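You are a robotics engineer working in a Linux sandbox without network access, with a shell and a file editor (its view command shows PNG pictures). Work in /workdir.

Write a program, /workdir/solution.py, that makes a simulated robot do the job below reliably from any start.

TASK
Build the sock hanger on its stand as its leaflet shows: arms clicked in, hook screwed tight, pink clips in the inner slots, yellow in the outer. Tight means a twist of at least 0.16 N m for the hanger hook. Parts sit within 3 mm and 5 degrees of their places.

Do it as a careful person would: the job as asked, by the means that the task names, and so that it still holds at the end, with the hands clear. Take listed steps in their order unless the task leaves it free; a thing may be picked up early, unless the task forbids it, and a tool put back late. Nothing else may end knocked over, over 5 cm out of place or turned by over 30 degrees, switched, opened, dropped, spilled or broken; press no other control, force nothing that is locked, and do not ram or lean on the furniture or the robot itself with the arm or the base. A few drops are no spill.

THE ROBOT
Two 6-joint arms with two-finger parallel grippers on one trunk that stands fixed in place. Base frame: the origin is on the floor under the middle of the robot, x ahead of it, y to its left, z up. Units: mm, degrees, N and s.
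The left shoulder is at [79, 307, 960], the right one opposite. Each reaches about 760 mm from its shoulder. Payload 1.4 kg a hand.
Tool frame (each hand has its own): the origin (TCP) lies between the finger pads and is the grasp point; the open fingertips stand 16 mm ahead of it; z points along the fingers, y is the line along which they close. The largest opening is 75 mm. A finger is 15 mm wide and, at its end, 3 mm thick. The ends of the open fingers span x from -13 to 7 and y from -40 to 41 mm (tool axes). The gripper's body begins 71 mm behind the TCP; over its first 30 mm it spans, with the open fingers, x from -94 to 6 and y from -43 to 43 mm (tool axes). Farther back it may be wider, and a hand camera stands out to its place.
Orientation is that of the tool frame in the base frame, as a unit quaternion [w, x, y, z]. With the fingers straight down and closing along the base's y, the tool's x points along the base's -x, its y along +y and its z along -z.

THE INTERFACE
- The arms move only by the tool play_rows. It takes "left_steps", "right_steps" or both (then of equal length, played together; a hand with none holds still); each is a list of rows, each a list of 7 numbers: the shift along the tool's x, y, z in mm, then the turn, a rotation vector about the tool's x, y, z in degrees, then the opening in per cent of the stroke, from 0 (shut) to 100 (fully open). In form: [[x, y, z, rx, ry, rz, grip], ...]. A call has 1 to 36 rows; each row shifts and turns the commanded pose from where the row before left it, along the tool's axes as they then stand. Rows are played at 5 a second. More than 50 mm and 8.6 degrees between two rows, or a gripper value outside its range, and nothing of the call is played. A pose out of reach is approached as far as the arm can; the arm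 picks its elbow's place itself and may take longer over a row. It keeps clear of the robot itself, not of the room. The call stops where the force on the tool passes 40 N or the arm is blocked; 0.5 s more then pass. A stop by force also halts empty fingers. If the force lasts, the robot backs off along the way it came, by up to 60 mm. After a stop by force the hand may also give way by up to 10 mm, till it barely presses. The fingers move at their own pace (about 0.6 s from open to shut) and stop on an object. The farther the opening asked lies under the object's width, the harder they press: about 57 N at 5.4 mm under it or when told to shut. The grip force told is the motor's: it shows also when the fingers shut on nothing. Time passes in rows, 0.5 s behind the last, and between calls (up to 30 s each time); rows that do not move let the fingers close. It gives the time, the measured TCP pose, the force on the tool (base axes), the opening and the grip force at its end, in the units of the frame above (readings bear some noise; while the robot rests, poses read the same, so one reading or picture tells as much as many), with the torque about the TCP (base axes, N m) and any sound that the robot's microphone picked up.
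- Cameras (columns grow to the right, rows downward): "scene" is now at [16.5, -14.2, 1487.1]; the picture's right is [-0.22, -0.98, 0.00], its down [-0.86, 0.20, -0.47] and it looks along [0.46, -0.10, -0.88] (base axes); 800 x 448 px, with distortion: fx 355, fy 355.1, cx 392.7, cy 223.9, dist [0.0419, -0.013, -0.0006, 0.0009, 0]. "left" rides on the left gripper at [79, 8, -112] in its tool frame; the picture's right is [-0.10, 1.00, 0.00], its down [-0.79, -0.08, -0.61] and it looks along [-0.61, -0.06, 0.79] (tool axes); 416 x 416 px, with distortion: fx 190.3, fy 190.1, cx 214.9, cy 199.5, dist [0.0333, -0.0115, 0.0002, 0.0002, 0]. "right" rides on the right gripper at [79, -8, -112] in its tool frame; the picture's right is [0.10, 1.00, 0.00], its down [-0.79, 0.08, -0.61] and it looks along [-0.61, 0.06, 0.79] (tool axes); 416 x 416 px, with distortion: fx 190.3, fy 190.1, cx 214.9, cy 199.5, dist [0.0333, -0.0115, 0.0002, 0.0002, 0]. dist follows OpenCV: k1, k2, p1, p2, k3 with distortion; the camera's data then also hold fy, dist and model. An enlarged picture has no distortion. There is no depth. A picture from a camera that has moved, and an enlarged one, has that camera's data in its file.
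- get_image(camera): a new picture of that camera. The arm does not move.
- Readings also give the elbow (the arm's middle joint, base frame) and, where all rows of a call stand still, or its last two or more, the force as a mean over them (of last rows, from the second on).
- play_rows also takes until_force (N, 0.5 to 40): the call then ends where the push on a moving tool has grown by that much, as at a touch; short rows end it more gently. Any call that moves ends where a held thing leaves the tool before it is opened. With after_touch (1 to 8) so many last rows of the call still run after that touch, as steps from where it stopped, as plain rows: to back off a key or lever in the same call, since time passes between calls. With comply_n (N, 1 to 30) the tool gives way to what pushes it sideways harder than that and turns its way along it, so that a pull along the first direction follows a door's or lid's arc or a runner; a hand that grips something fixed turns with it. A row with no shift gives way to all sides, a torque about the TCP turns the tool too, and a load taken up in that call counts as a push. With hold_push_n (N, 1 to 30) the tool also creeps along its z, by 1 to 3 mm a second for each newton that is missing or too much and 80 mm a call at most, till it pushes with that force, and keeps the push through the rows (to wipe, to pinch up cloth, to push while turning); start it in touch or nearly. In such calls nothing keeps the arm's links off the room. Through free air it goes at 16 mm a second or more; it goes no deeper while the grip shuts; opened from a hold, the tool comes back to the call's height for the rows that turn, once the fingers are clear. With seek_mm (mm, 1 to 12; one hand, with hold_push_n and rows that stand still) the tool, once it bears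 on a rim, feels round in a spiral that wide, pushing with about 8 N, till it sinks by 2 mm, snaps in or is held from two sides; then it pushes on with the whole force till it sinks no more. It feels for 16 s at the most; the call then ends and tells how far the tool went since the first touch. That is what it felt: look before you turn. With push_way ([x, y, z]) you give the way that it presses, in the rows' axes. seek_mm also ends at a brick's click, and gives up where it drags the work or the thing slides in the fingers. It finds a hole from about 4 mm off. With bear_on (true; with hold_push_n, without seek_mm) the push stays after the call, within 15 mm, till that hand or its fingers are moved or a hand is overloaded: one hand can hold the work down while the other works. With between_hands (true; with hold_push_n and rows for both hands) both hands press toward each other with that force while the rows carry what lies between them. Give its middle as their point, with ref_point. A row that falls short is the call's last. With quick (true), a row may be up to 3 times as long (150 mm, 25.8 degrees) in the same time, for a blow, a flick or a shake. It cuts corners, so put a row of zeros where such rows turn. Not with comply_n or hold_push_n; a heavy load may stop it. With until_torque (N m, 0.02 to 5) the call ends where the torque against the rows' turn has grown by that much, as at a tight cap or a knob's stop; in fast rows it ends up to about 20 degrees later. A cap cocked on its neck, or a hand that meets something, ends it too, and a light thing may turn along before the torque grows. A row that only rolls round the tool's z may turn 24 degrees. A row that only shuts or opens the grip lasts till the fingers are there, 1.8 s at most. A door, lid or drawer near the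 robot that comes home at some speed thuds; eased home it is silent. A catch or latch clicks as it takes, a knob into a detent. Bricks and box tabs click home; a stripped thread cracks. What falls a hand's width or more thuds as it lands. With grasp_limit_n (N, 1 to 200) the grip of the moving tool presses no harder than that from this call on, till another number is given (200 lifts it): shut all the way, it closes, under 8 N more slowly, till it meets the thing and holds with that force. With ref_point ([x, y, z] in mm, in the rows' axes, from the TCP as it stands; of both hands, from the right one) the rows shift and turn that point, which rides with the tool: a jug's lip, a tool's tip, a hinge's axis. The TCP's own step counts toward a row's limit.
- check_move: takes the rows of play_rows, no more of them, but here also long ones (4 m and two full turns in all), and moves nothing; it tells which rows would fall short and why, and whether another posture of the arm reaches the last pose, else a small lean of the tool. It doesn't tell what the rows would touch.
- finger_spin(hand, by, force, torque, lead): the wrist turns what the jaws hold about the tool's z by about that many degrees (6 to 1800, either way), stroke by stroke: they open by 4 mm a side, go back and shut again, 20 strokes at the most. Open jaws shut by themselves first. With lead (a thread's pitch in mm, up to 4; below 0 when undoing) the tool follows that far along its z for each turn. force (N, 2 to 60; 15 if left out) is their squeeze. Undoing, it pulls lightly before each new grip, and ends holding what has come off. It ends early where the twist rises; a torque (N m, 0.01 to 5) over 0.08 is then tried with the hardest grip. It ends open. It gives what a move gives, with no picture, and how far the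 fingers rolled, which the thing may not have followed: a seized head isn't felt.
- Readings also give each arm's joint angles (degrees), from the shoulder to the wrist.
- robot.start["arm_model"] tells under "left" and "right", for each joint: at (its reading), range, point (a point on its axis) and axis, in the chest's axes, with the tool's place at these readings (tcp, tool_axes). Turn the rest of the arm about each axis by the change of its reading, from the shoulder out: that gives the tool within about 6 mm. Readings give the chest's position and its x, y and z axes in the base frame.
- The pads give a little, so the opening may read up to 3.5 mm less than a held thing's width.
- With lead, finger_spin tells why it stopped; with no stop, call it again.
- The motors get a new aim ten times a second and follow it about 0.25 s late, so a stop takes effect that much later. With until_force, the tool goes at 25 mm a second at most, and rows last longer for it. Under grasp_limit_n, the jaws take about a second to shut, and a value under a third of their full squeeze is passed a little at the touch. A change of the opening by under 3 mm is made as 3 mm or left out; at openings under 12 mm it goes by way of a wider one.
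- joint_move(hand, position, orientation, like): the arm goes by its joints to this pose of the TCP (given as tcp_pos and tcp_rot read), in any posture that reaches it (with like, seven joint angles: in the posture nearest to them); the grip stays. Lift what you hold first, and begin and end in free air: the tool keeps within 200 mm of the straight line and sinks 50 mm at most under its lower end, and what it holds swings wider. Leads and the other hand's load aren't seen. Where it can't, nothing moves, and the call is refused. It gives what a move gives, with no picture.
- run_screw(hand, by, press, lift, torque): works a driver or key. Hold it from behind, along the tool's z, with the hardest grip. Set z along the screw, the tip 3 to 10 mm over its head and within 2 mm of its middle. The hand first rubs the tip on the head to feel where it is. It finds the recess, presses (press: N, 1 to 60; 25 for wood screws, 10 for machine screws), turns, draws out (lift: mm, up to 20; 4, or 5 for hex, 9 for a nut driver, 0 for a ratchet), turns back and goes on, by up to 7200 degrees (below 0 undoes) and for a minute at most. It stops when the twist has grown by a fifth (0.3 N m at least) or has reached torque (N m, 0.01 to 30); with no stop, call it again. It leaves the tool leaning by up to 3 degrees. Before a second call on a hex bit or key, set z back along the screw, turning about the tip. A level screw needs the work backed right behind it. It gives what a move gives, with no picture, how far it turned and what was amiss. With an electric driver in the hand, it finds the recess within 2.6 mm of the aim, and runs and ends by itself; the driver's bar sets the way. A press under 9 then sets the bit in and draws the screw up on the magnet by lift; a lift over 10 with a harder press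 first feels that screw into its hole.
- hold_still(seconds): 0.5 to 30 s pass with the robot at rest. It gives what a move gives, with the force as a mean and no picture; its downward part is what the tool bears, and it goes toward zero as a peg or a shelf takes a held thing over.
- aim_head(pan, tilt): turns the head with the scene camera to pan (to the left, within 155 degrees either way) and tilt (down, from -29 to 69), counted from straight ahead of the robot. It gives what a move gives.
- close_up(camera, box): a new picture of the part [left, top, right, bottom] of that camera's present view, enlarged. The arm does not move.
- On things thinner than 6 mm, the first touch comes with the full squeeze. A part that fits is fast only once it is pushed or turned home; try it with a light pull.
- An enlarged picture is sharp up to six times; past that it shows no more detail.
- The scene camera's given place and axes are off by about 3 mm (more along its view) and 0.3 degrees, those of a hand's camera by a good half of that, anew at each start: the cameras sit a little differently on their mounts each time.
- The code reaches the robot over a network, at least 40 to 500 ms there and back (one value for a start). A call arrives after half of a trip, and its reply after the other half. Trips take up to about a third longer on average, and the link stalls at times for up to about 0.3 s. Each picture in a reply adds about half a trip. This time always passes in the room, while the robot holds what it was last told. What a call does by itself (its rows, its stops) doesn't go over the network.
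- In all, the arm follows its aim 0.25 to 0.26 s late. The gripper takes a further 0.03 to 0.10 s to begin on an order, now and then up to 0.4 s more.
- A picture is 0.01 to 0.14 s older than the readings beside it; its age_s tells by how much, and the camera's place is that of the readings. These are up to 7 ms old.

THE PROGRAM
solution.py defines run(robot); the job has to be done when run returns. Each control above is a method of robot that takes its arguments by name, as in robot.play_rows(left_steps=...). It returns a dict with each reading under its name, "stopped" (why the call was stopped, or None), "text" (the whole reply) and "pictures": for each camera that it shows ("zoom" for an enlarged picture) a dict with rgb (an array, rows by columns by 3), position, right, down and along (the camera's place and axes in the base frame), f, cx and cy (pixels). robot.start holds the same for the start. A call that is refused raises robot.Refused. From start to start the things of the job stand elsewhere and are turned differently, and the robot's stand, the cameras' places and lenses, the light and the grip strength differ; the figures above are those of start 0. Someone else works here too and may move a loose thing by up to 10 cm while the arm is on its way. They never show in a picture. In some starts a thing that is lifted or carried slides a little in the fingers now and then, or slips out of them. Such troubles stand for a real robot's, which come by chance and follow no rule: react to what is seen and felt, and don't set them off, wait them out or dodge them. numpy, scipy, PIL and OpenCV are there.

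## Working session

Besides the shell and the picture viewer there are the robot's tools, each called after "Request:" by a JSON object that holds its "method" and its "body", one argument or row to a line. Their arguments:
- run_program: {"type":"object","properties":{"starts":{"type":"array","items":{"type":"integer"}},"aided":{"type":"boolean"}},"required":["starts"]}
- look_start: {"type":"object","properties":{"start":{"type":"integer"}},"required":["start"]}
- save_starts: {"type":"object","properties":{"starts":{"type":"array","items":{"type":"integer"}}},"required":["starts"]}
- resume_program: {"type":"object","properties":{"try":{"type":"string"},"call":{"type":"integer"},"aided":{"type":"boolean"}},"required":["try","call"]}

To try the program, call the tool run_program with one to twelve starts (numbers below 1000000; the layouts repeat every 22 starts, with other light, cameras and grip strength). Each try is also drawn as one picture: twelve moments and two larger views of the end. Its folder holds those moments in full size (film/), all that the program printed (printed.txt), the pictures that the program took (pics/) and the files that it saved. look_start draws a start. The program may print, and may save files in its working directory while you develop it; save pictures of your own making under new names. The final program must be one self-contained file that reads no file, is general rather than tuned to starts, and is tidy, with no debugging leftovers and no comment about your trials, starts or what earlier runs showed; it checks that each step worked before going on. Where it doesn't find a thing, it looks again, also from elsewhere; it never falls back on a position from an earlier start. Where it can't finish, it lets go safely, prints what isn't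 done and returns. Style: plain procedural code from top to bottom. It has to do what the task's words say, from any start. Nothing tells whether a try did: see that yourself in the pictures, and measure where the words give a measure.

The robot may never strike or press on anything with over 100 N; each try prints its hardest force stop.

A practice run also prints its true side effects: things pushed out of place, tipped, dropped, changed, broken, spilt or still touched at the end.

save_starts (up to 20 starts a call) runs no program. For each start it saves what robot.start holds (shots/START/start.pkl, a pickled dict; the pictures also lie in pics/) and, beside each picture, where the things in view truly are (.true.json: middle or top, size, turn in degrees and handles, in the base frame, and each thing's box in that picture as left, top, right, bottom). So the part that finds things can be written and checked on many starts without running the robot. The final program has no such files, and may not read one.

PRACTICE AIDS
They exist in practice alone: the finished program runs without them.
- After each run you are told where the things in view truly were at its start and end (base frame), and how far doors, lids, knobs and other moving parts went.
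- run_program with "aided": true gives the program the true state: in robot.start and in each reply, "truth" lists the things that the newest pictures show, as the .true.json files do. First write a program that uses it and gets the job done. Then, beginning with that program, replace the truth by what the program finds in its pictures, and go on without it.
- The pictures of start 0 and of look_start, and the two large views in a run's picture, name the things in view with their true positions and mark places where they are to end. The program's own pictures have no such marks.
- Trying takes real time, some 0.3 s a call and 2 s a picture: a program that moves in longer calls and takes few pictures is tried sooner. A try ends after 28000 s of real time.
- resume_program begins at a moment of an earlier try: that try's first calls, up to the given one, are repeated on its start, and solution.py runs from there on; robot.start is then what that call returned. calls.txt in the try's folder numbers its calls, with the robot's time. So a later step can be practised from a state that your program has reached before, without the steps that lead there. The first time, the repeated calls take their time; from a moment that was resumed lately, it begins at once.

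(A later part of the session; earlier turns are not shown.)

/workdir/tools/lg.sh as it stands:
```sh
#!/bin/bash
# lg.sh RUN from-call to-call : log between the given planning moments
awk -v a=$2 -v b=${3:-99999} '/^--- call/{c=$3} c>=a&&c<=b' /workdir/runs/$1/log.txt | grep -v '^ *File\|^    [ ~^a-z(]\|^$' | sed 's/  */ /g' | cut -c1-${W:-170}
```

View /workdir/runs/029_start4/film.png

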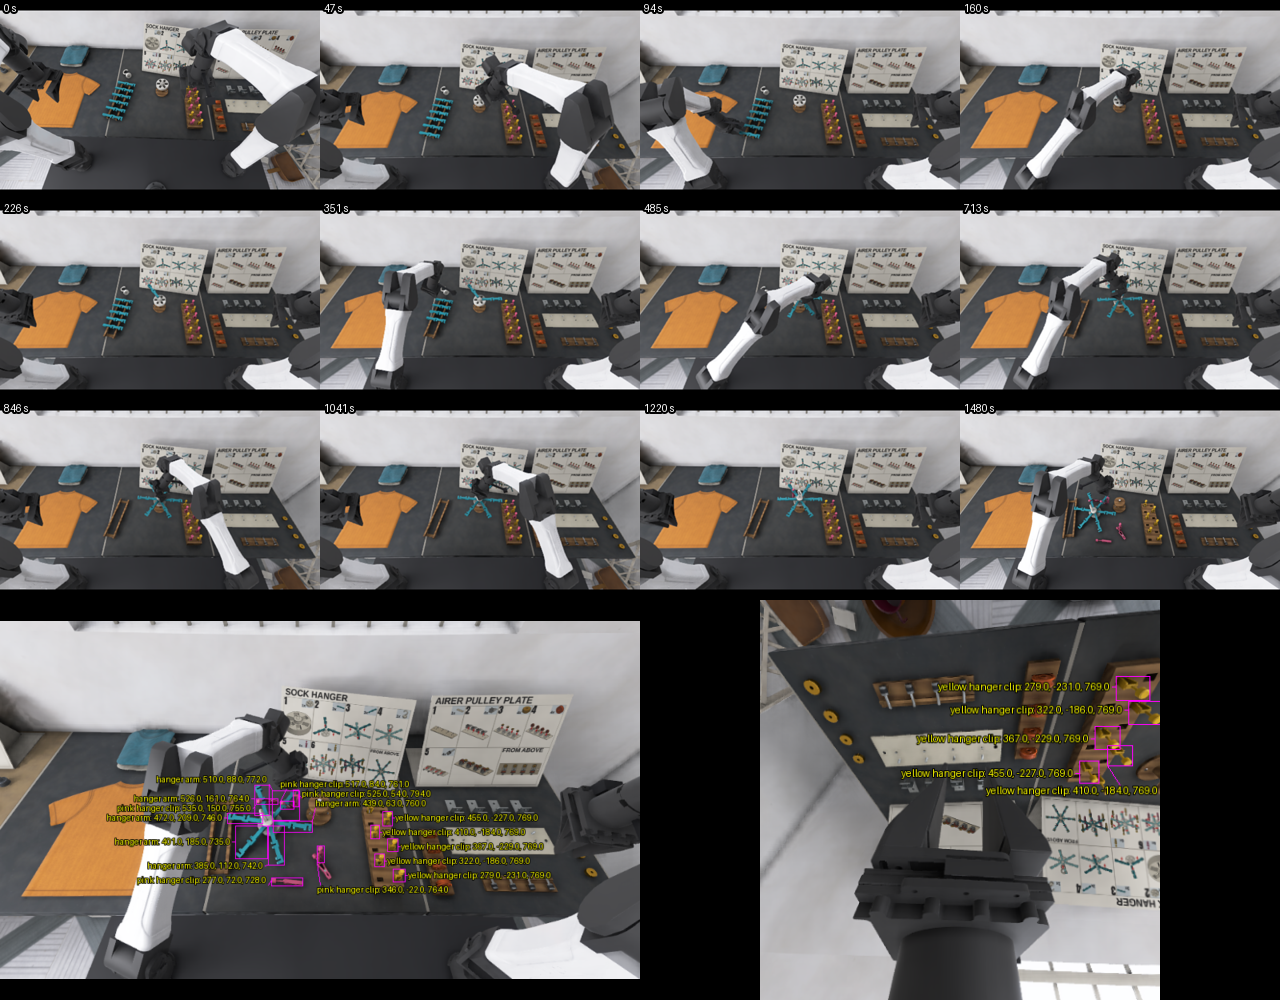

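```bash
cd /workdir && W=150 tools/lg.sh 029_start1 50 50 | grep -v in_hand; tools/lg.sh 029_start3 310 310; tools/lg.sh 029_start3 373 373 | head -22;  tools/lg.sh 029_start3 373 373 | tail -9;  W=150 tools/lg.sh 029_start4 50 50 | tail -n +9 | grep -v in_hand; grep -h "^down" runs/029*/log.txt | sed 's/  */ /g'| cut -d[ -f3 | cut -d] -f1 | tr '\n' '|'
```

```text
--- call 50 real 50
54.8 arm table [266. 129. 737.] left -> pocket ('arm', 1) [3.1, 7.9, 7.0, 0.1, 0.2, 3.1]
 fit 1 find l 0.97 292 [-0.61 -0.33 0.09 1.02 0.09 0.03]
 fit 2 find l 0.9 262 [-0.13 -0.27 1.21 -0.97 0.74 0.04]
 fit 5 see_hub l 0.91 510 [ 0.61 -0.18 1.36 -0.25 -0.08 0.05]
 fit 7 see_hub l 0.92 486 [ 1.6 1.41 0.27 -0.2 0.05 0.14]
down l t 92.4 [552.92 127.44 836.16] [-0.39 -1.67 6.72 -1.19 0.23 -0.01] F [-3.4 2.2 9.6] op 10.9 
 play#77 into_pocket 10 l t 94.6 [552.81 127.56 835.74] F [ 0.9 3.4 10.9] op 10.9 
 fit 9 see_hub l 0.94 518 [ 2.03 1.08 1.03 -0.16 -0.2 -0.25]
 fit 11 see_hub l 0.92 509 [ 0.76 -0.63 1.13 -0.2 -0.15 -0.27]
down l t 110.4 [551.91 126.33 837.32] [-1.29 -0.52 6.71 -1.14 -0.16 0.17] F [ 5.5 3.1 10.4] op 10.9 
 play#96 into_pocket 10 l t 112.5 [551.91 126.43 836.83] F [ 4.9 2.6 11.7] op 10.9 
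 fit 13 see_hub l 0.9 503 [ 0.69 -0.44 0.76 -0.2 -0.16 0.07]
 fit 15 see_hub l 0.92 483 [ 1.63 1.1 0.46 -0.22 -0.03 0.06]
down l t 126.8 [552.91 127.46 836.34] [-0.64 -1.26 6.34 -1.29 0.34 0.26] F [ 2.4 2.3 10.3] op 10.9 
 play#114 into_pocket 10 l t 129.0 [552.81 127.46 835.94] F [ 4.3 3.3 12.8] op 10.9 
 fit 17 see_hub l 0.91 507 [ 2.07 1.04 1.04 -0.11 -0.25 -0.44]
 fit 19 see_hub l 0.92 516 [ 0.25 -0.78 -0.05 -0.05 -0.06 -0.21]
down l t 142.0 [552.82 126.52 836.63] [-0.18 0.07 7.17 -0.88 0.34 0.16] F [ 5.7 2.8 12.1] op 10.9 
 play#130 into_pocket 10 l t 144.1 [552.82 126.63 836.22] F [ 2.5 4.5 11.8] op 10.9 
SETBACK an arm does not enter its pocket
--- call 310 real 303
476.3 hook table [623. 172. 740.] left -> table None via [24.0]
 fit 53 find l 0.7 305 [ 3.84 -3.55 1.51 -0.25 -0.48 -4.42]
 fit 54 find l 0.63 298 [-2.78 -1.09 -1.51 0.57 0.06 -0.63]
SETBACK the fingers do not hold the hook part
--- call 373 real 380
591.9 hook table [323. 42. 719.] right -> stud ('hook', 0) [0.0]
 fit 65 find r 0.7 372 [1.45 0.26 0.89 1.28 1.37 0.41]
 fit 66 find r 0.73 373 [ 1.06 -1.15 -1.01 -1.48 -1.22 -0.29]
 fit 67 in_hand r 0.89 261 [-0.4 0.53 -0.43 -0.21 -0.12 0. ]
 fit 68 in_hand r 0.83 261 [-0.21 0.37 0.12 0.34 0.14 -0.22]
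 fit 69 see_hub r 0.7 950 [ 0.23 1.73 0.43 -0.08 -0.01 -0.25]
 fit 70 in_hand r 0.84 262 [-0.08 0.1 0.04 0.09 0.03 -0.2 ]
 fit 71 see_hub r 0.72 815 [ 0.24 1.3 1.32 -0.1 -0.08 -0.07]
 play#401 wind 4 r t 635.6 [551.32 -17.8 844.1 ] F [-8.3 -5.8 6.5] op 36.0 
screwing right 50 -35 90
 fit 72 see_hub r 0.74 661 [-0.3 1.9 0.45 0.12 -0.38 -0.78]
 fit 73 see_hook r 0.73 369 [ 0.18 0.09 -0.49 -0.08 0.13 -1.47]
 fit 74 see_hub r 0.82 644 [ 0.26 1.34 0.66 -0.17 -0.1 -4.74]
 fit 75 see_hook r 0.72 212 [ 0.04 0.18 -0.51 -0.26 0.02 -0.52]
stroke 0 -34 -76 16.3 -4.9 0.03 None
 fit 76 see_hub r 0.82 501 [0.15 1.92 8.49 0.14 0.97 0.91]
 fit 77 see_hook r 0.69 180 [-0.05 0.04 -1.58 0.06 -0.05 0.93]
stroke 1 -35 160 14.72 -4.0 0.08 None
 fit 78 see_hub r 0.83 619 [ 0.1 1.34 0.32 0.05 0.23 -0.64]
 fit 79 see_hook r 0.72 227 [-0.03 -0.11 0.98 0.18 -0.07 1.8 ]
stroke 2 -35 102 15.71 -4.7 0.06 None
 fit 157 see_hook r 0.86 214 [ 0.1 -0.05 0.03 -0.01 0.17 -0.01]
stroke 19 -35 -19 10.2 -4.1 0.06 None
 play#596 screw_tight r t 949.2 [548.75 -14.18 841.79] F [-1.1 -0.2 0. ] op 65.7 ["right hand out of reach, approached as far as the arm can: row 1 (row 1: the arm can't 
 play#597 screw_tight r t 952.3 [543.12 -21.06 828.55] F [-18. -8.4 19. ] op 66.0 ['heard: pop']
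 play#598 screw_tight r t 954.3 [544.75 -23.9 829.82] F [-18.1 -9.1 19.2] op 36.6 
 fit 158 see_hub r 0.19 567 [ 0.99 -6.47 -4.82 -0.24 0.22 -1.19]
 fit 159 see_hub r 0.26 599 [ 2.41 5.22 -3.27 0.74 -0.8 -13.09]
SETBACK the hand's camera does not make out the hub
 play#604 release r t 961.5 [547.13 -16.66 872.37] F [ 3.4 1.7 -0.2] op 36.6 stopped in row 4 (right hand): the held thing left the tool; the commanded pose is now the me
 fit 7 see_hub l 0.91 245 [ 1.7 0.21 0.05 -0.04 0.06 -0.04]
down l t 132.2 [530.58 0.13 836.25] [ 0.74 0.9 6.43 0.53 -0.21 0.07] F [-7.3 3. 8. ] op 10.8 
 play#81 into_pocket 10 l t 134.8 [530.69 0.2 835.8 ] F [ 0.5 -5.8 11.4] op 10.8 
 fit 9 see_hub l 0.91 243 [ 1.77 -0.06 0.31 -0.14 0. 0.21]
 fit 11 see_hub l 0.87 242 [ 1.52 -0.62 1.03 -0.07 0.03 -0.11]
down l t 155.8 [530.86 -0.69 836.87] [ 0.8 0.87 6.08 0.55 -0.64 0. ] F [ 2.6 -4.8 8.5] op 10.8 
 play#99 into_pocket 10 l t 158.3 [530.68 -0.52 835.83] F [ 1.2 -4.4 11.7] op 10.8 
 fit 13 see_hub l 0.95 247 [ 2.11 -0.34 1.49 -0.06 0.08 0. ]
 fit 15 see_hub l 0.91 243 [ 1.58 -1.65 1.86 -0.33 0.08 0.01]
down l t 179.2 [531.63 -2.68 838.3 ] [ 1.03 -0.33 6.72 0.45 -0.29 -0.02] F [-1.9 1.4 5.7] op 10.8 
 play#117 into_pocket 10 l t 181.7 [531.65 -1.92 837.08] F [ 0.8 -2.9 12.8] op 10.8 
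 fit 17 see_hub l 0.93 268 [ 1.86 -0.06 0.75 -0.09 0.12 -0.14]
 fit 19 see_hub l 0.91 246 [ 1.9 -0.12 0.71 -0.18 0.05 0.01]
down l t 203.2 [529.82 -0. 831.81] [-0.34 0.96 1.36 0.31 -0.01 0.1 ] F [ 6.4 -6.9 4.3] op 10.8 
 play#135 into_pocket 10 l t 205.7 [529.86 0.18 828.78] F [ 1. -4.5 11.3] op 10.8 
 play#136 into_pocket 26 l t 208.2 [529.43 0.25 823.51] F [-10.3 0.3 24.9] op 11.2 ['heard: snap']
 0.32 0.49 1.39 0.02 -0.3 -0.06|-0.39 -1.67 6.72 -1.19 0.23 -0.01|-1.29 -0.52 6.71 -1.14 -0.16 0.17|-0.64 -1.26 6.34 -1.29 0.34 0.26|-0.18 0.07 7.17 -0.88 0.34 0.16|-2.31 -1.31 3.21 -0.72 0.26 -0.34| 0.23 0.56 0.4 0.27 0.04 -0.05| 0.89 -0.17 0.93 -0.18 -0.42 0.03|-0.18 0.1 -0.33 -0.07 0.01 -0.12| 0.72 -0.32 1.46 0.06 -0.28 0.1 | 0.27 -0.8 1.79 -0.27 -0.11 0.07| 0.44 0.93 1.71 0.94 -0.36 0.07|-1.35 -1.09 0.76 -0.41 0.04 -0.23| 1.3 1.88 0.45 0.61 -0.7 0.07|0.18 1.92 6.81 1.37 0.18 0.39|-0.35 0.38 -0.15 -0.13 -0.17 0.07| 0.74 0.9 6.43 0.53 -0.21 0.07| 0.8 0.87 6.08 0.55 -0.64 0. | 1.03 -0.33 6.72 0.45 -0.29 -0.02|-0.34 0.96 1.36 0.31 -0.01 0.1 |-0.22 0.74 0.56 0.18 0.24 0.13|-0.89 -0.42 0.43 -0.19 0.03 -0.12| 0.39 -0.31 6.32 -0.07 -0.66 -0.02|-0.69 0.07 0.91 0.24 -0.25 -0.06|-0.08 0.03 0.04 -0.1 -0.15 0.06|-0.41 0.75 0.34 0.24 -0.15 0.16| 0.33 -0.23 -0.2 0.1 0.12 -0. | 0.05 -0.07 0.01 0.29 -0.25 0.17| 0.61 1.31 5.04 0.77 -1.11 0.05| 0.33 -0.83 0.89 -0.27 -0.2 -0.02| 0.33 -0.74 0.72 -0.32 -0.26 -0.05|
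```

```bash
cd /workdir; ls; wc -l src/*; ls tools exp runs | head -150
```

```text
__pycache__
exp
pics
runs
shots
solution.py
src
start0
tools
  174 src/10_geom.py
  175 src/20_shape.py
   47 src/25_kit.py
  118 src/30_fit.py
  159 src/40_move.py
   98 src/50_start.py
   88 src/55_world.py
  189 src/60_survey.py
  119 src/70_plan.py
  149 src/75_carry.py
  295 src/80_build.py
 1611 total
exp:
b1.py
common.py
k.pkl
m1.py
m2.py
m3.py
m4.py
m5.py
m6.py
m7.py
m8.py
m9.py
r1.py
s1.py
s7.pkl
survey.py

runs:
002_start1
004_start0
005_start0
006_start0
007_start0
008_start0
009_start0
010_start0
011_start0
011_start2
012_start12
012_start13
012_start18
012_start21
012_start5
012_start7
013_start7
014_start7
015_start7
016_start7
017_start7
018_start7
019_start7
020_start7
021_start3
021_start7
022_start3
023_start7
024_start7
025_start0
025_start1
025_start10
025_start2
025_start3
025_start4
025_start5
025_start6
025_start7
025_start8
025_start9
026_start0
026_start1
026_start3
026_start4
026_start6
027_start0
027_start3
028_start4
029_start0
029_start1
029_start3
029_start4
029_start6

tools:
b2.py
ba.py
base.py
build.sh
cal1.py
cal2.py
clipfit.py
d1.py
dev.py
e1.py
e2.py
e3.py
e4.py
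e5.py
fing.py
fit.py
fits.py
hookfit.py
hubs.pkl
kin0.py
lay.py
lg.sh
mk.sh
mont.py
mounts.pkl
mv.py
ov.sh
p1.py
p2.py
p3.py
p4.py
p5.py
p6.py
p7.py
p8.py
p9.py
resume.sh
shots.py
sub.py
t1.py
t10.py
t2.py
t3.py
t4.py
t5.py
t6.py
t7.py
t8.py
t9.py
```

```bash
cd /workdir; cat src/10_geom.py src/20_shape.py src/25_kit.py
```

```text
import functools
import itertools

import cv2
import numpy as np
from scipy.optimize import least_squares
from scipy.spatial import ConvexHull
from scipy.spatial.transform import Rotation

HANDS = ("left", "right")
SIDE = {"left": 1, "right": -1}
UP = np.array([0.0, 0.0, 1.0])
EYE = np.eye(4)


# ---------------------------------------------------------------- frames

def rot(vector):
    return cv2.Rodrigues(np.radians(np.asarray(vector, float)))[0]


def rotvec(frame):
    return np.degrees(Rotation.from_matrix(frame[:3, :3]).as_rotvec())


def pose(place=(0, 0, 0), turn=(0, 0, 0)):
    """A 4 x 4 frame from a place and a rotation vector (degrees) or matrix."""
    frame = np.eye(4)
    frame[:3, 3] = place
    frame[:3, :3] = turn if np.ndim(turn) == 2 else rot(turn)
    return frame


def spin(angle, place=(0, 0, 0)):
    return pose(place, (0, 0, angle))


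def inv(frame):
    return pose(-frame[:3, :3].T @ frame[:3, 3], frame[:3, :3].T)


def apply(frame, points):
    return np.asarray(points, float) @ frame[:3, :3].T + frame[:3, 3]


def nudged(frame, step):
    return frame @ pose(step[:3], step[3:6])


def between(first, second):
    """The step (shift and turn, in the first frame's axes) from one frame to the other."""
    step = inv(first) @ second
    return np.r_[step[:3, 3], rotvec(step)]


def raised(frame, height):
    return pose((0, 0, height)) @ frame


def size(vector):
    return float(np.linalg.norm(vector))


def unit(vector):
    return np.asarray(vector, float) / size(vector)


def bearing(vector):
    return float(np.degrees(np.arctan2(vector[1], vector[0])))


def lean(frame):
    return float(np.degrees(np.arccos(np.clip(frame[2, 2], -1, 1))))


def wrap(angle, period=360):
    return (angle + period / 2) % period - period / 2


def tool_pose(place, heading, tilt):
    """Fingers down, leaning by tilt toward the heading; the camera trails behind them."""
    return pose(place, rot((0, 0, heading)) @ rot((0, -tilt, 0)) @ np.diag([-1.0, 1, -1]))


# ---------------------------------------------------------------- the robot's arms

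JOINT_LOW = np.array([-148, -88, 28, -88, 2, -118.0])
JOINT_HIGH = np.array([173, 118, 175, 88, 178, 118.0])
FLANGE = pose((-44, 0, -166.3), np.diag([-1.0, 1, -1]))


def shoulder(hand):
    return np.array([60, 300 * SIDE[hand], 960.0])


def links(hand, q):
    """The frames of the six joints and of the tool."""
    s = SIDE[hand]
    frames = [spin(-s * q[0], shoulder(hand))]
    for place, turn in (((20, 0, 0), (0, q[1], 0)), ((0, 0, 264), (0, q[2] - 90, 0)),
                        ((245, 0, 60), (0, q[3] - 90, 0)), ((0, 0, -74), (s * (q[4] - 90), 0, 0)),
                        ((0, 0, 0), (0, 0, s * q[5]))):
        frames.append(frames[-1] @ pose(place, turn))
    return frames + [frames[-1] @ FLANGE]


def joints_for(hand, tool, longest=None):
    """The joint angles for one pose or many. Out of reach, the elbow's angle falls below its limit;
    with longest, the wrist is drawn in to that distance from the shoulder instead."""
    s = SIDE[hand]
    wrist = tool @ inv(FLANGE)
    x, y, z = np.moveaxis(wrist[..., :3, 3] - shoulder(hand), -1, 0)
    swing = np.arctan2(y, x)
    ahead = wrist[..., 0, :3] * np.cos(swing)[..., None] + wrist[..., 1, :3] * np.sin(swing)[..., None]
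    aside = wrist[..., 1, :3] * np.cos(swing)[..., None] - wrist[..., 0, :3] * np.sin(swing)[..., None]
    pitch = np.arctan2(ahead[..., 2], wrist[..., 2, 2])
    out, up = np.hypot(x, y) - 20 + 74 * np.sin(pitch), z + 74 * np.cos(pitch)
    upper, fore = 264, np.hypot(245, 60)
    span = np.clip(np.hypot(out, up), 30, longest or upper + fore - 1e-6)
    short = 0 if longest else np.maximum(0, np.hypot(out, up) - span) / 50
    q2 = np.arctan2(out, up) - np.arccos((upper ** 2 + span ** 2 - fore ** 2) / (2 * upper * span))
    q3 = np.arccos((span ** 2 - upper ** 2 - fore ** 2) / (2 * upper * fore)) + np.arctan2(60, 245)
    return np.degrees(np.stack([-s * swing, q2, q3 - short, pitch - q2 - q3 + np.pi,
                                np.pi / 2 - s * np.arcsin(np.clip(aside[..., 2], -1, 1)),
                                s * np.arctan2(aside[..., 0], aside[..., 1])], -1))


def sag(hand, q):
    """How far the arm's own weight bends its joints."""
    frames = links(hand, q)
    masses = [(1.2, apply(frames[1], (0, 0, 140))), (1.0, apply(frames[2], (130, 0, 50))),
              (0.4, apply(frames[3], (0, 0, -50))), (0.8, apply(frames[5], (0, 0, -60)))]
    bends = np.zeros(6)
    for j, axis, softness in ((1, 1, 0.04), (2, 1, 0.06), (3, 1, 0.53), (4, 0, 1.5 * SIDE[hand])):
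        arm = sum(mass * (place - frames[j][:3, 3]) for mass, place in masses[j - 1:]) * 0.00981
        bends[j] = softness * (arm[0] * frames[j][1, axis] - arm[1] * frames[j][0, axis])
    return bends


def read_pose(reply, hand):
    w, x, y, z = reply[hand + "_tcp_rot"]
    return pose(reply[hand + "_tcp_pos"], Rotation.from_quat([x, y, z, w]).as_matrix())


# ---------------------------------------------------------------- cameras

def camera_pose(picture):
    u, _, v = np.linalg.svd(np.array([picture["right"], picture["down"], picture["along"]], float).T)
    return pose(picture["position"], u @ v)


def pixels(picture, points):
    """Where points, given in the camera's frame, show in the picture."""
    points = np.atleast_2d(points)
    x, y = points[:, 0] / points[:, 2], points[:, 1] / points[:, 2]
    if "dist" in picture:
        k1, k2, p1, p2, k3 = picture["dist"]
        r = np.minimum(x * x + y * y, 2.5)
        g = 1 + k1 * r + k2 * r * r + k3 * r ** 3
        x, y = x * g + 2 * p1 * x * y + p2 * (r + 2 * x * x), y * g + p1 * (r + 2 * y * y) + 2 * p2 * x * y
    return np.c_[picture["f"] * x + picture["cx"], picture.get("fy", picture["f"]) * y + picture["cy"]]


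def rays(picture, spots):
    """Directions, in the camera's frame, through spots of the picture."""
    lens = np.array([[picture["f"], 0, picture["cx"]], [0, picture.get("fy", picture["f"]), picture["cy"]], [0, 0, 1.0]])
    flat = cv2.undistortPoints(np.array(spots, float).reshape(-1, 1, 2), lens, np.array(picture.get("dist", [0] * 5), float))
    return np.c_[flat[:, 0], np.ones(len(flat))]


def on_level(picture, camera, spots, height):
    ways = rays(picture, spots) @ camera[:3, :3].T
    return camera[:3, 3] + ways * ((height - camera[2, 3]) / ways[:, 2:])


# ---------------------------------------------------------------- shapes
# A shape is (edges, solids). A row of edges holds a point, the edge's direction, the normals
# of its two faces and whether these belong to one curved face. A solid is a set of half spaces.

def solid(points):
    return np.unique(ConvexHull(np.asarray(points, float)).equations.round(5), axis=0)


def column(outline, bottom, top):
    return [(x, y, z) for x, y in outline for z in (bottom, top)]


def circle(radius, count=48):
    angle = np.arange(count) * 2 * np.pi / count
    return np.c_[radius * np.cos(angle), radius * np.sin(angle)]


def oblong(x0, x1, y0, y1):
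    return [(x0, y0), (x1, y0), (x1, y1), (x0, y1)]


def edge(start, end, first, second, curved=False):
    start, end = np.array(start, float), np.array(end, float)
    count = max(1, round(size(end - start) / 1.2))
    return [[*(start + (end - start) * (i + 0.5) / count), *unit(end - start), *first, *second, curved]
            for i in range(count)]


def prism(outline, bottom, top, lid=True, foot=True, sides=True):
    corners = np.array(outline, float)
    runs = np.roll(corners, -1, 0) - corners
    normals = [unit((run[1], -run[0], 0)) for run in runs]
    rows = []
    for i, (a, b) in enumerate(zip(corners, corners + runs)):
        if lid:
            rows += edge((*a, top), (*b, top), UP, normals[i])
        if foot:
            rows += edge((*a, bottom), (*b, bottom), -UP, normals[i])
        if sides:
            rows += edge((*a, bottom), (*a, top), normals[i - 1], normals[i], normals[i - 1] @ normals[i] > 0.85)
    return np.array(rows)


def slab(outline, bottom, top, **which):
    return prism(outline, bottom, top, **which), [solid(column(outline, bottom, top))]


def drum(radius, bottom, top, count=48, **which):
    return prism(circle(radius, count), bottom, top, **which), [solid(column(circle(radius, 16), bottom, top))]


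def placed(shape, frame):
    edges = shape[0].copy()
    edges[:, :3] = apply(frame, edges[:, :3])
    for k in (3, 6, 9):
        edges[:, k:k + 3] = edges[:, k:k + 3] @ frame[:3, :3].T
    back = inv(frame)
    return edges, [s @ back for s in shape[1]]


def joined(*shapes):
    return np.vstack([s[0] for s in shapes]), [part for s in shapes for part in s[1]]


def hub_shape():
    """Origin: the middle of the hub's top face; the pockets lie at multiples of 60 degrees."""
    mouth = prism(oblong(14.8, 33.3, -6.35, 6.35), -1, 0, foot=False, sides=False)
    mouth[:, 9:12] = UP
    return joined(drum(38, -17.7, 0, 96), drum(12, 0, 9.7, foot=False), drum(3, 9.7, 20.5, 24, foot=False, lid=False),
                  *[placed((mouth, []), spin(60 * k)) for k in range(6)])


def stand_shape():
    return joined(drum(42, -89.3, -81.4, 96), drum(32.5, -26.6, -17.7, 64, lid=False),
                  drum(12, -81.4, -26.6, lid=False, foot=False))


def arm_shape():
    """Origin: on the hub's axis, level with the bar's underside; x runs outward."""
    def slot(x):
        return [(x - 11, -6), (x - 11, -12), (x - 5.5, -12), (x - 2.55, -7), (x - 2.55, 2.55), (x + 2.55, 2.55),
                (x + 2.55, -7), (x + 5.5, -12), (x + 11, -12)]
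    outline = ([(15, -6)] + slot(76) + [(87, -6)] + slot(125)
               + [(136, 9), (114, 9), (114, 6), (87, 6), (87, 9), (65, 9), (65, 6), (15, 6)])
    peg, point = oblong(15, 33, -6, 6), oblong(16.5, 31.5, -4.5, 4.5)
    edges = np.vstack([prism(outline, 0, 9), prism(peg, -8.7, 0, lid=False, foot=False),
                       prism(point, -10.3, 0, lid=False, sides=False)])
    solids = [solid(column(oblong(15, 73.4, -6, 6), 0, 9)), solid(column(oblong(78.6, 122.4, -6, 6), 0, 9)),
              solid(column(peg, -8.7, 0) + column(point, -10.3, 0))]
    for x in (76, 125):
        solids.append(solid(column(oblong(x - 11, x + 11, 2.55, 9), 0, 9)))
        solids += [solid(column([(x + s * 11, -12), (x + s * 5.5, -12), (x + s * 2.55, -7), (x + s * 2.55, 9),
                                 (x + s * 11, 9)], 0, 9)) for s in (1, -1)]
    return edges, solids


def bevel(radius, bottom, top):
    """The upper rim of a chamfer."""
    rim = prism(circle(radius, 32), bottom, top, foot=False, sides=False)
    rim[:, 9:12] = (rim[:, 9:12] + UP) / np.sqrt(2)
    return rim, [solid(column(circle(radius, 16), bottom, top))]


def hook_shape():
    """Origin: the middle of the collar's underside; the open side of the loop faces x."""
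    parts = [drum(18.95, 0, 12.5), bevel(15.45, 12.5, 15.9)]
    for a, b in zip(WIRE, WIRE[1:]):
        way = unit(b - a)
        parts.append(placed(drum(4, 0, size(b - a), 16, lid=False, foot=False),
                            pose(a, np.c_[np.cross((0, 1, 0), way), (0, 1, 0), way])))
    return joined(*parts)


def clip_shape():
    """Origin: the middle of the head's underside; x runs along the crossbar."""
    outline = [(1.7, -47.4), (0.3, -53), (0.3, -74), (3.85, -74), (6.2, -62.5), (5.75, -49.4), (8.85, -23.4), (6.1, -23.4)]
    edges = prism(outline, -4.85, 4.85)
    solids = [solid(column(part, -4.85, 4.85)) for part in ([outline[0]] + outline[5:], outline[:6])]
    leg = placed((edges[(edges[:, 0] > 1.69) | (edges[:, 1] < -73.9)], solids), pose(turn=(90, 0, 0)))
    return joined(drum(6.5, 0, 10.7, 32), bevel(5, 10.7, 12.25), drum(1.8, -19.6, 0, 16, lid=False, foot=False),
                  slab(oblong(-8.6, 8.6, -2.5, 2.5), -23.9, -19.6), leg, placed(leg, spin(180)))


def block_shape():
    """Origin: the middle of the underside; the holes stand in two rows along y."""
    mouth = prism(oblong(-8.65, 8.65, -5.8, 5.8), 29, 30, foot=False, sides=False)
    mouth[:, 9:12] = UP
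    return joined(slab(oblong(-40, 40, -130, 130), 0, 30), *[placed((mouth, []), pose((*hole[:2, 3], 0))) for hole in HOLES])


def depth_in(points, solids):
    """How far each point is outside of the solids; inside it is below zero."""
    return np.min([(points @ planes[:, :3].T + planes[:, 3]).max(1) for planes in solids], axis=0)


def cloud(shape, gap):
    """Points spread through a shape's bulk."""
    corners = shape[0][:, :3]
    grid = np.stack(np.meshgrid(*[np.linspace(a + 0.2, b - 0.2, int((b - a) / gap) + 2)
                                  for a, b in zip(corners.min(0), corners.max(0))]), -1).reshape(-1, 3)
    return grid[depth_in(grid, shape[1]) < 0]


def hand_parts(opening):
    """The corners of the two fingers, the gripper's body, its motor and its camera, in the tool's frame."""
    outline = [(5.5, 16, 2.8), (-6, 16, 2.8), (6, -11, 8), (-30, -11, 8), (8, -62, 26), (-90, -62, 26), (-75, -45, 18)]
    fingers = [[(x, s * (opening / 2 + y), z) for x, z, thick in outline for y in (0, thick)] for s in (1, -1)]
    return fingers + [column(oblong(-94, 8, -45, 45), -100, -62), column(circle(36, 12) - (44, 0), -200, -100),
                      apply(pose((79, 0, -112), (0, -37.7, 0)), column(oblong(-15, 15, -23, 23), -28, 2)),
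                      column(oblong(-8, 79, -12, 12), -140, -130)]


def skin(corners, gap):
    """Points spread over the faces of a convex body."""
    corners, points = np.array(corners, float), []
    for a, b, c in corners[ConvexHull(corners).simplices]:
        n = int(2 * max(size(b - a), size(c - a), size(c - b)) / gap) + 1
        points += [a + (b - a) * i / n + (c - a) * j / n for i in range(n + 1) for j in range(n + 1 - i)]
    points = np.array(points)
    return np.vstack([corners, points[np.unique(np.round(points / gap), axis=0, return_index=True)[1]]])


def fingertip_shape(opening):
    """The fingertips' outline as the hand's own camera sees it."""
    line = np.array([(-17.2, 0.06, 3.2), (-5.9, 0.12, 16), (5.1, 0.12, 15.65), (5.1, 2.8, 15.45), (5.1, 7.5, -10.8)])
    lines = [(line + (0, opening / 2, 0)) * (1, s, 1) for s in (1, -1)]
    return np.array([row for line in lines for a, b in zip(line, line[1:]) for row in edge(a, b, UP, -UP)]), []


WIRE = np.array([(0, 0, 16), (0, 0, 26), (-1.9, 0, 31)]
                + [(18 * np.cos(a), 0, 54 + 18 * np.sin(a)) for a in np.radians(np.linspace(223, -3, 11))])
HOLES = [pose((x, y, 80.5)) for x in (-22, 22) for y in range(-110, 111, 44)]
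HUB, STAND, ARM, HOOK, CLIP, BLOCK = hub_shape(), stand_shape(), arm_shape(), hook_shape(), clip_shape(), block_shape()



# ---------------------------------------------------------------- the parts of the kit
# rests: a part's frames over a spot of the table, one for each way in which it can lie there.
# grips: the tool's frames in the part's frame, by heading and tilt; fine tells which leave the part untouched.

TABLE, HUB_TOP = 720.0, 809.5
TILTS = np.arange(-135, 136, 5)


def resting(shape, middle, up, height=0):
    up = unit(up)
    axis = np.cross(up, UP) if abs(up[2]) < 0.9999 else (1, 0, 0)
    frame = pose(turn=unit(axis) * np.degrees(np.arccos(up[2]))) @ pose(-np.array(middle))
    return raised(frame, height - apply(frame, shape[0][:, :3])[:, 2].min())


def part(shape, middle, ups, gap=1.6):
    return dict(shape=shape, bulk=cloud(shape, gap), points=cloud(shape, 2.2 * gap), middle=np.array(middle, float),
                rests=[resting(shape, middle, up[:3], *up[3:]) for up in ups])


def pinch(spot, heading, tilt):
    """The tool's pose with the fingertips' middle on a spot, but no part of them over 5.5 mm below it."""
    tool = tool_pose(spot, heading, tilt) @ pose((0, 0, -12))
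    return raised(tool, max(0, spot[2] - 5.5 - apply(tool, [(5.5, 0, 16), (-6, 0, 16)])[:, 2].min()))


def grips(shape, spot, headings, thick, wide):
    """Grips on a spot where the part is so thick; the fingers come so wide apart."""
    frames = np.array([[pinch(spot, heading, tilt) for tilt in TILTS] for heading in headings])
    solids, points = [solid(corners) for corners in hand_parts(thick + 0.8)], shape[0][::4, :3]
    fine = [[min(depth_in(p, solids[:2]).min(), depth_in(p, solids[2:]).min() - 4) > 0
             for p in (apply(inv(grip), points) for grip in row)] for row in frames]
    return dict(grips=frames, fine=np.array(fine), spot=np.array(spot, float), thick=thick, wide=wide)


KIT = dict(arm=dict(part(ARM, (75, 0, 0), [(0, 0, 1, 7.2), (-0.098, 0, 1), (0, 0, -1), (0, 1, 0), (0, -1, 0)]),
                    **grips(ARM, (27, 0, 8.3), (0, 180), 12, 28)),
           hook=dict(part(HOOK, (0, 0, 10), [(0, 0, 1), (0.29, -0.94, -0.19), (0.29, 0.94, -0.19)]),
                     **grips(HOOK, (0, 0, 8.2), range(0, 360, 10), 38, 64)),
           pink=dict(part(CLIP, (0, 0, -30), [(0, 1, -0.02), (1, 0, -0.07)]),
                     **grips(CLIP, (0, 0, 8.2), range(0, 360, 10), 13, 30)),
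           block=part(BLOCK, (0, 0, 0), [(0, 0, 1)], 3.5))
KIT["yellow"] = KIT["pink"]
COUNTS = dict(arm=6, hook=1, pink=6, yellow=6)
HUB_POINTS = cloud(joined(HUB, STAND), 1.8)
```

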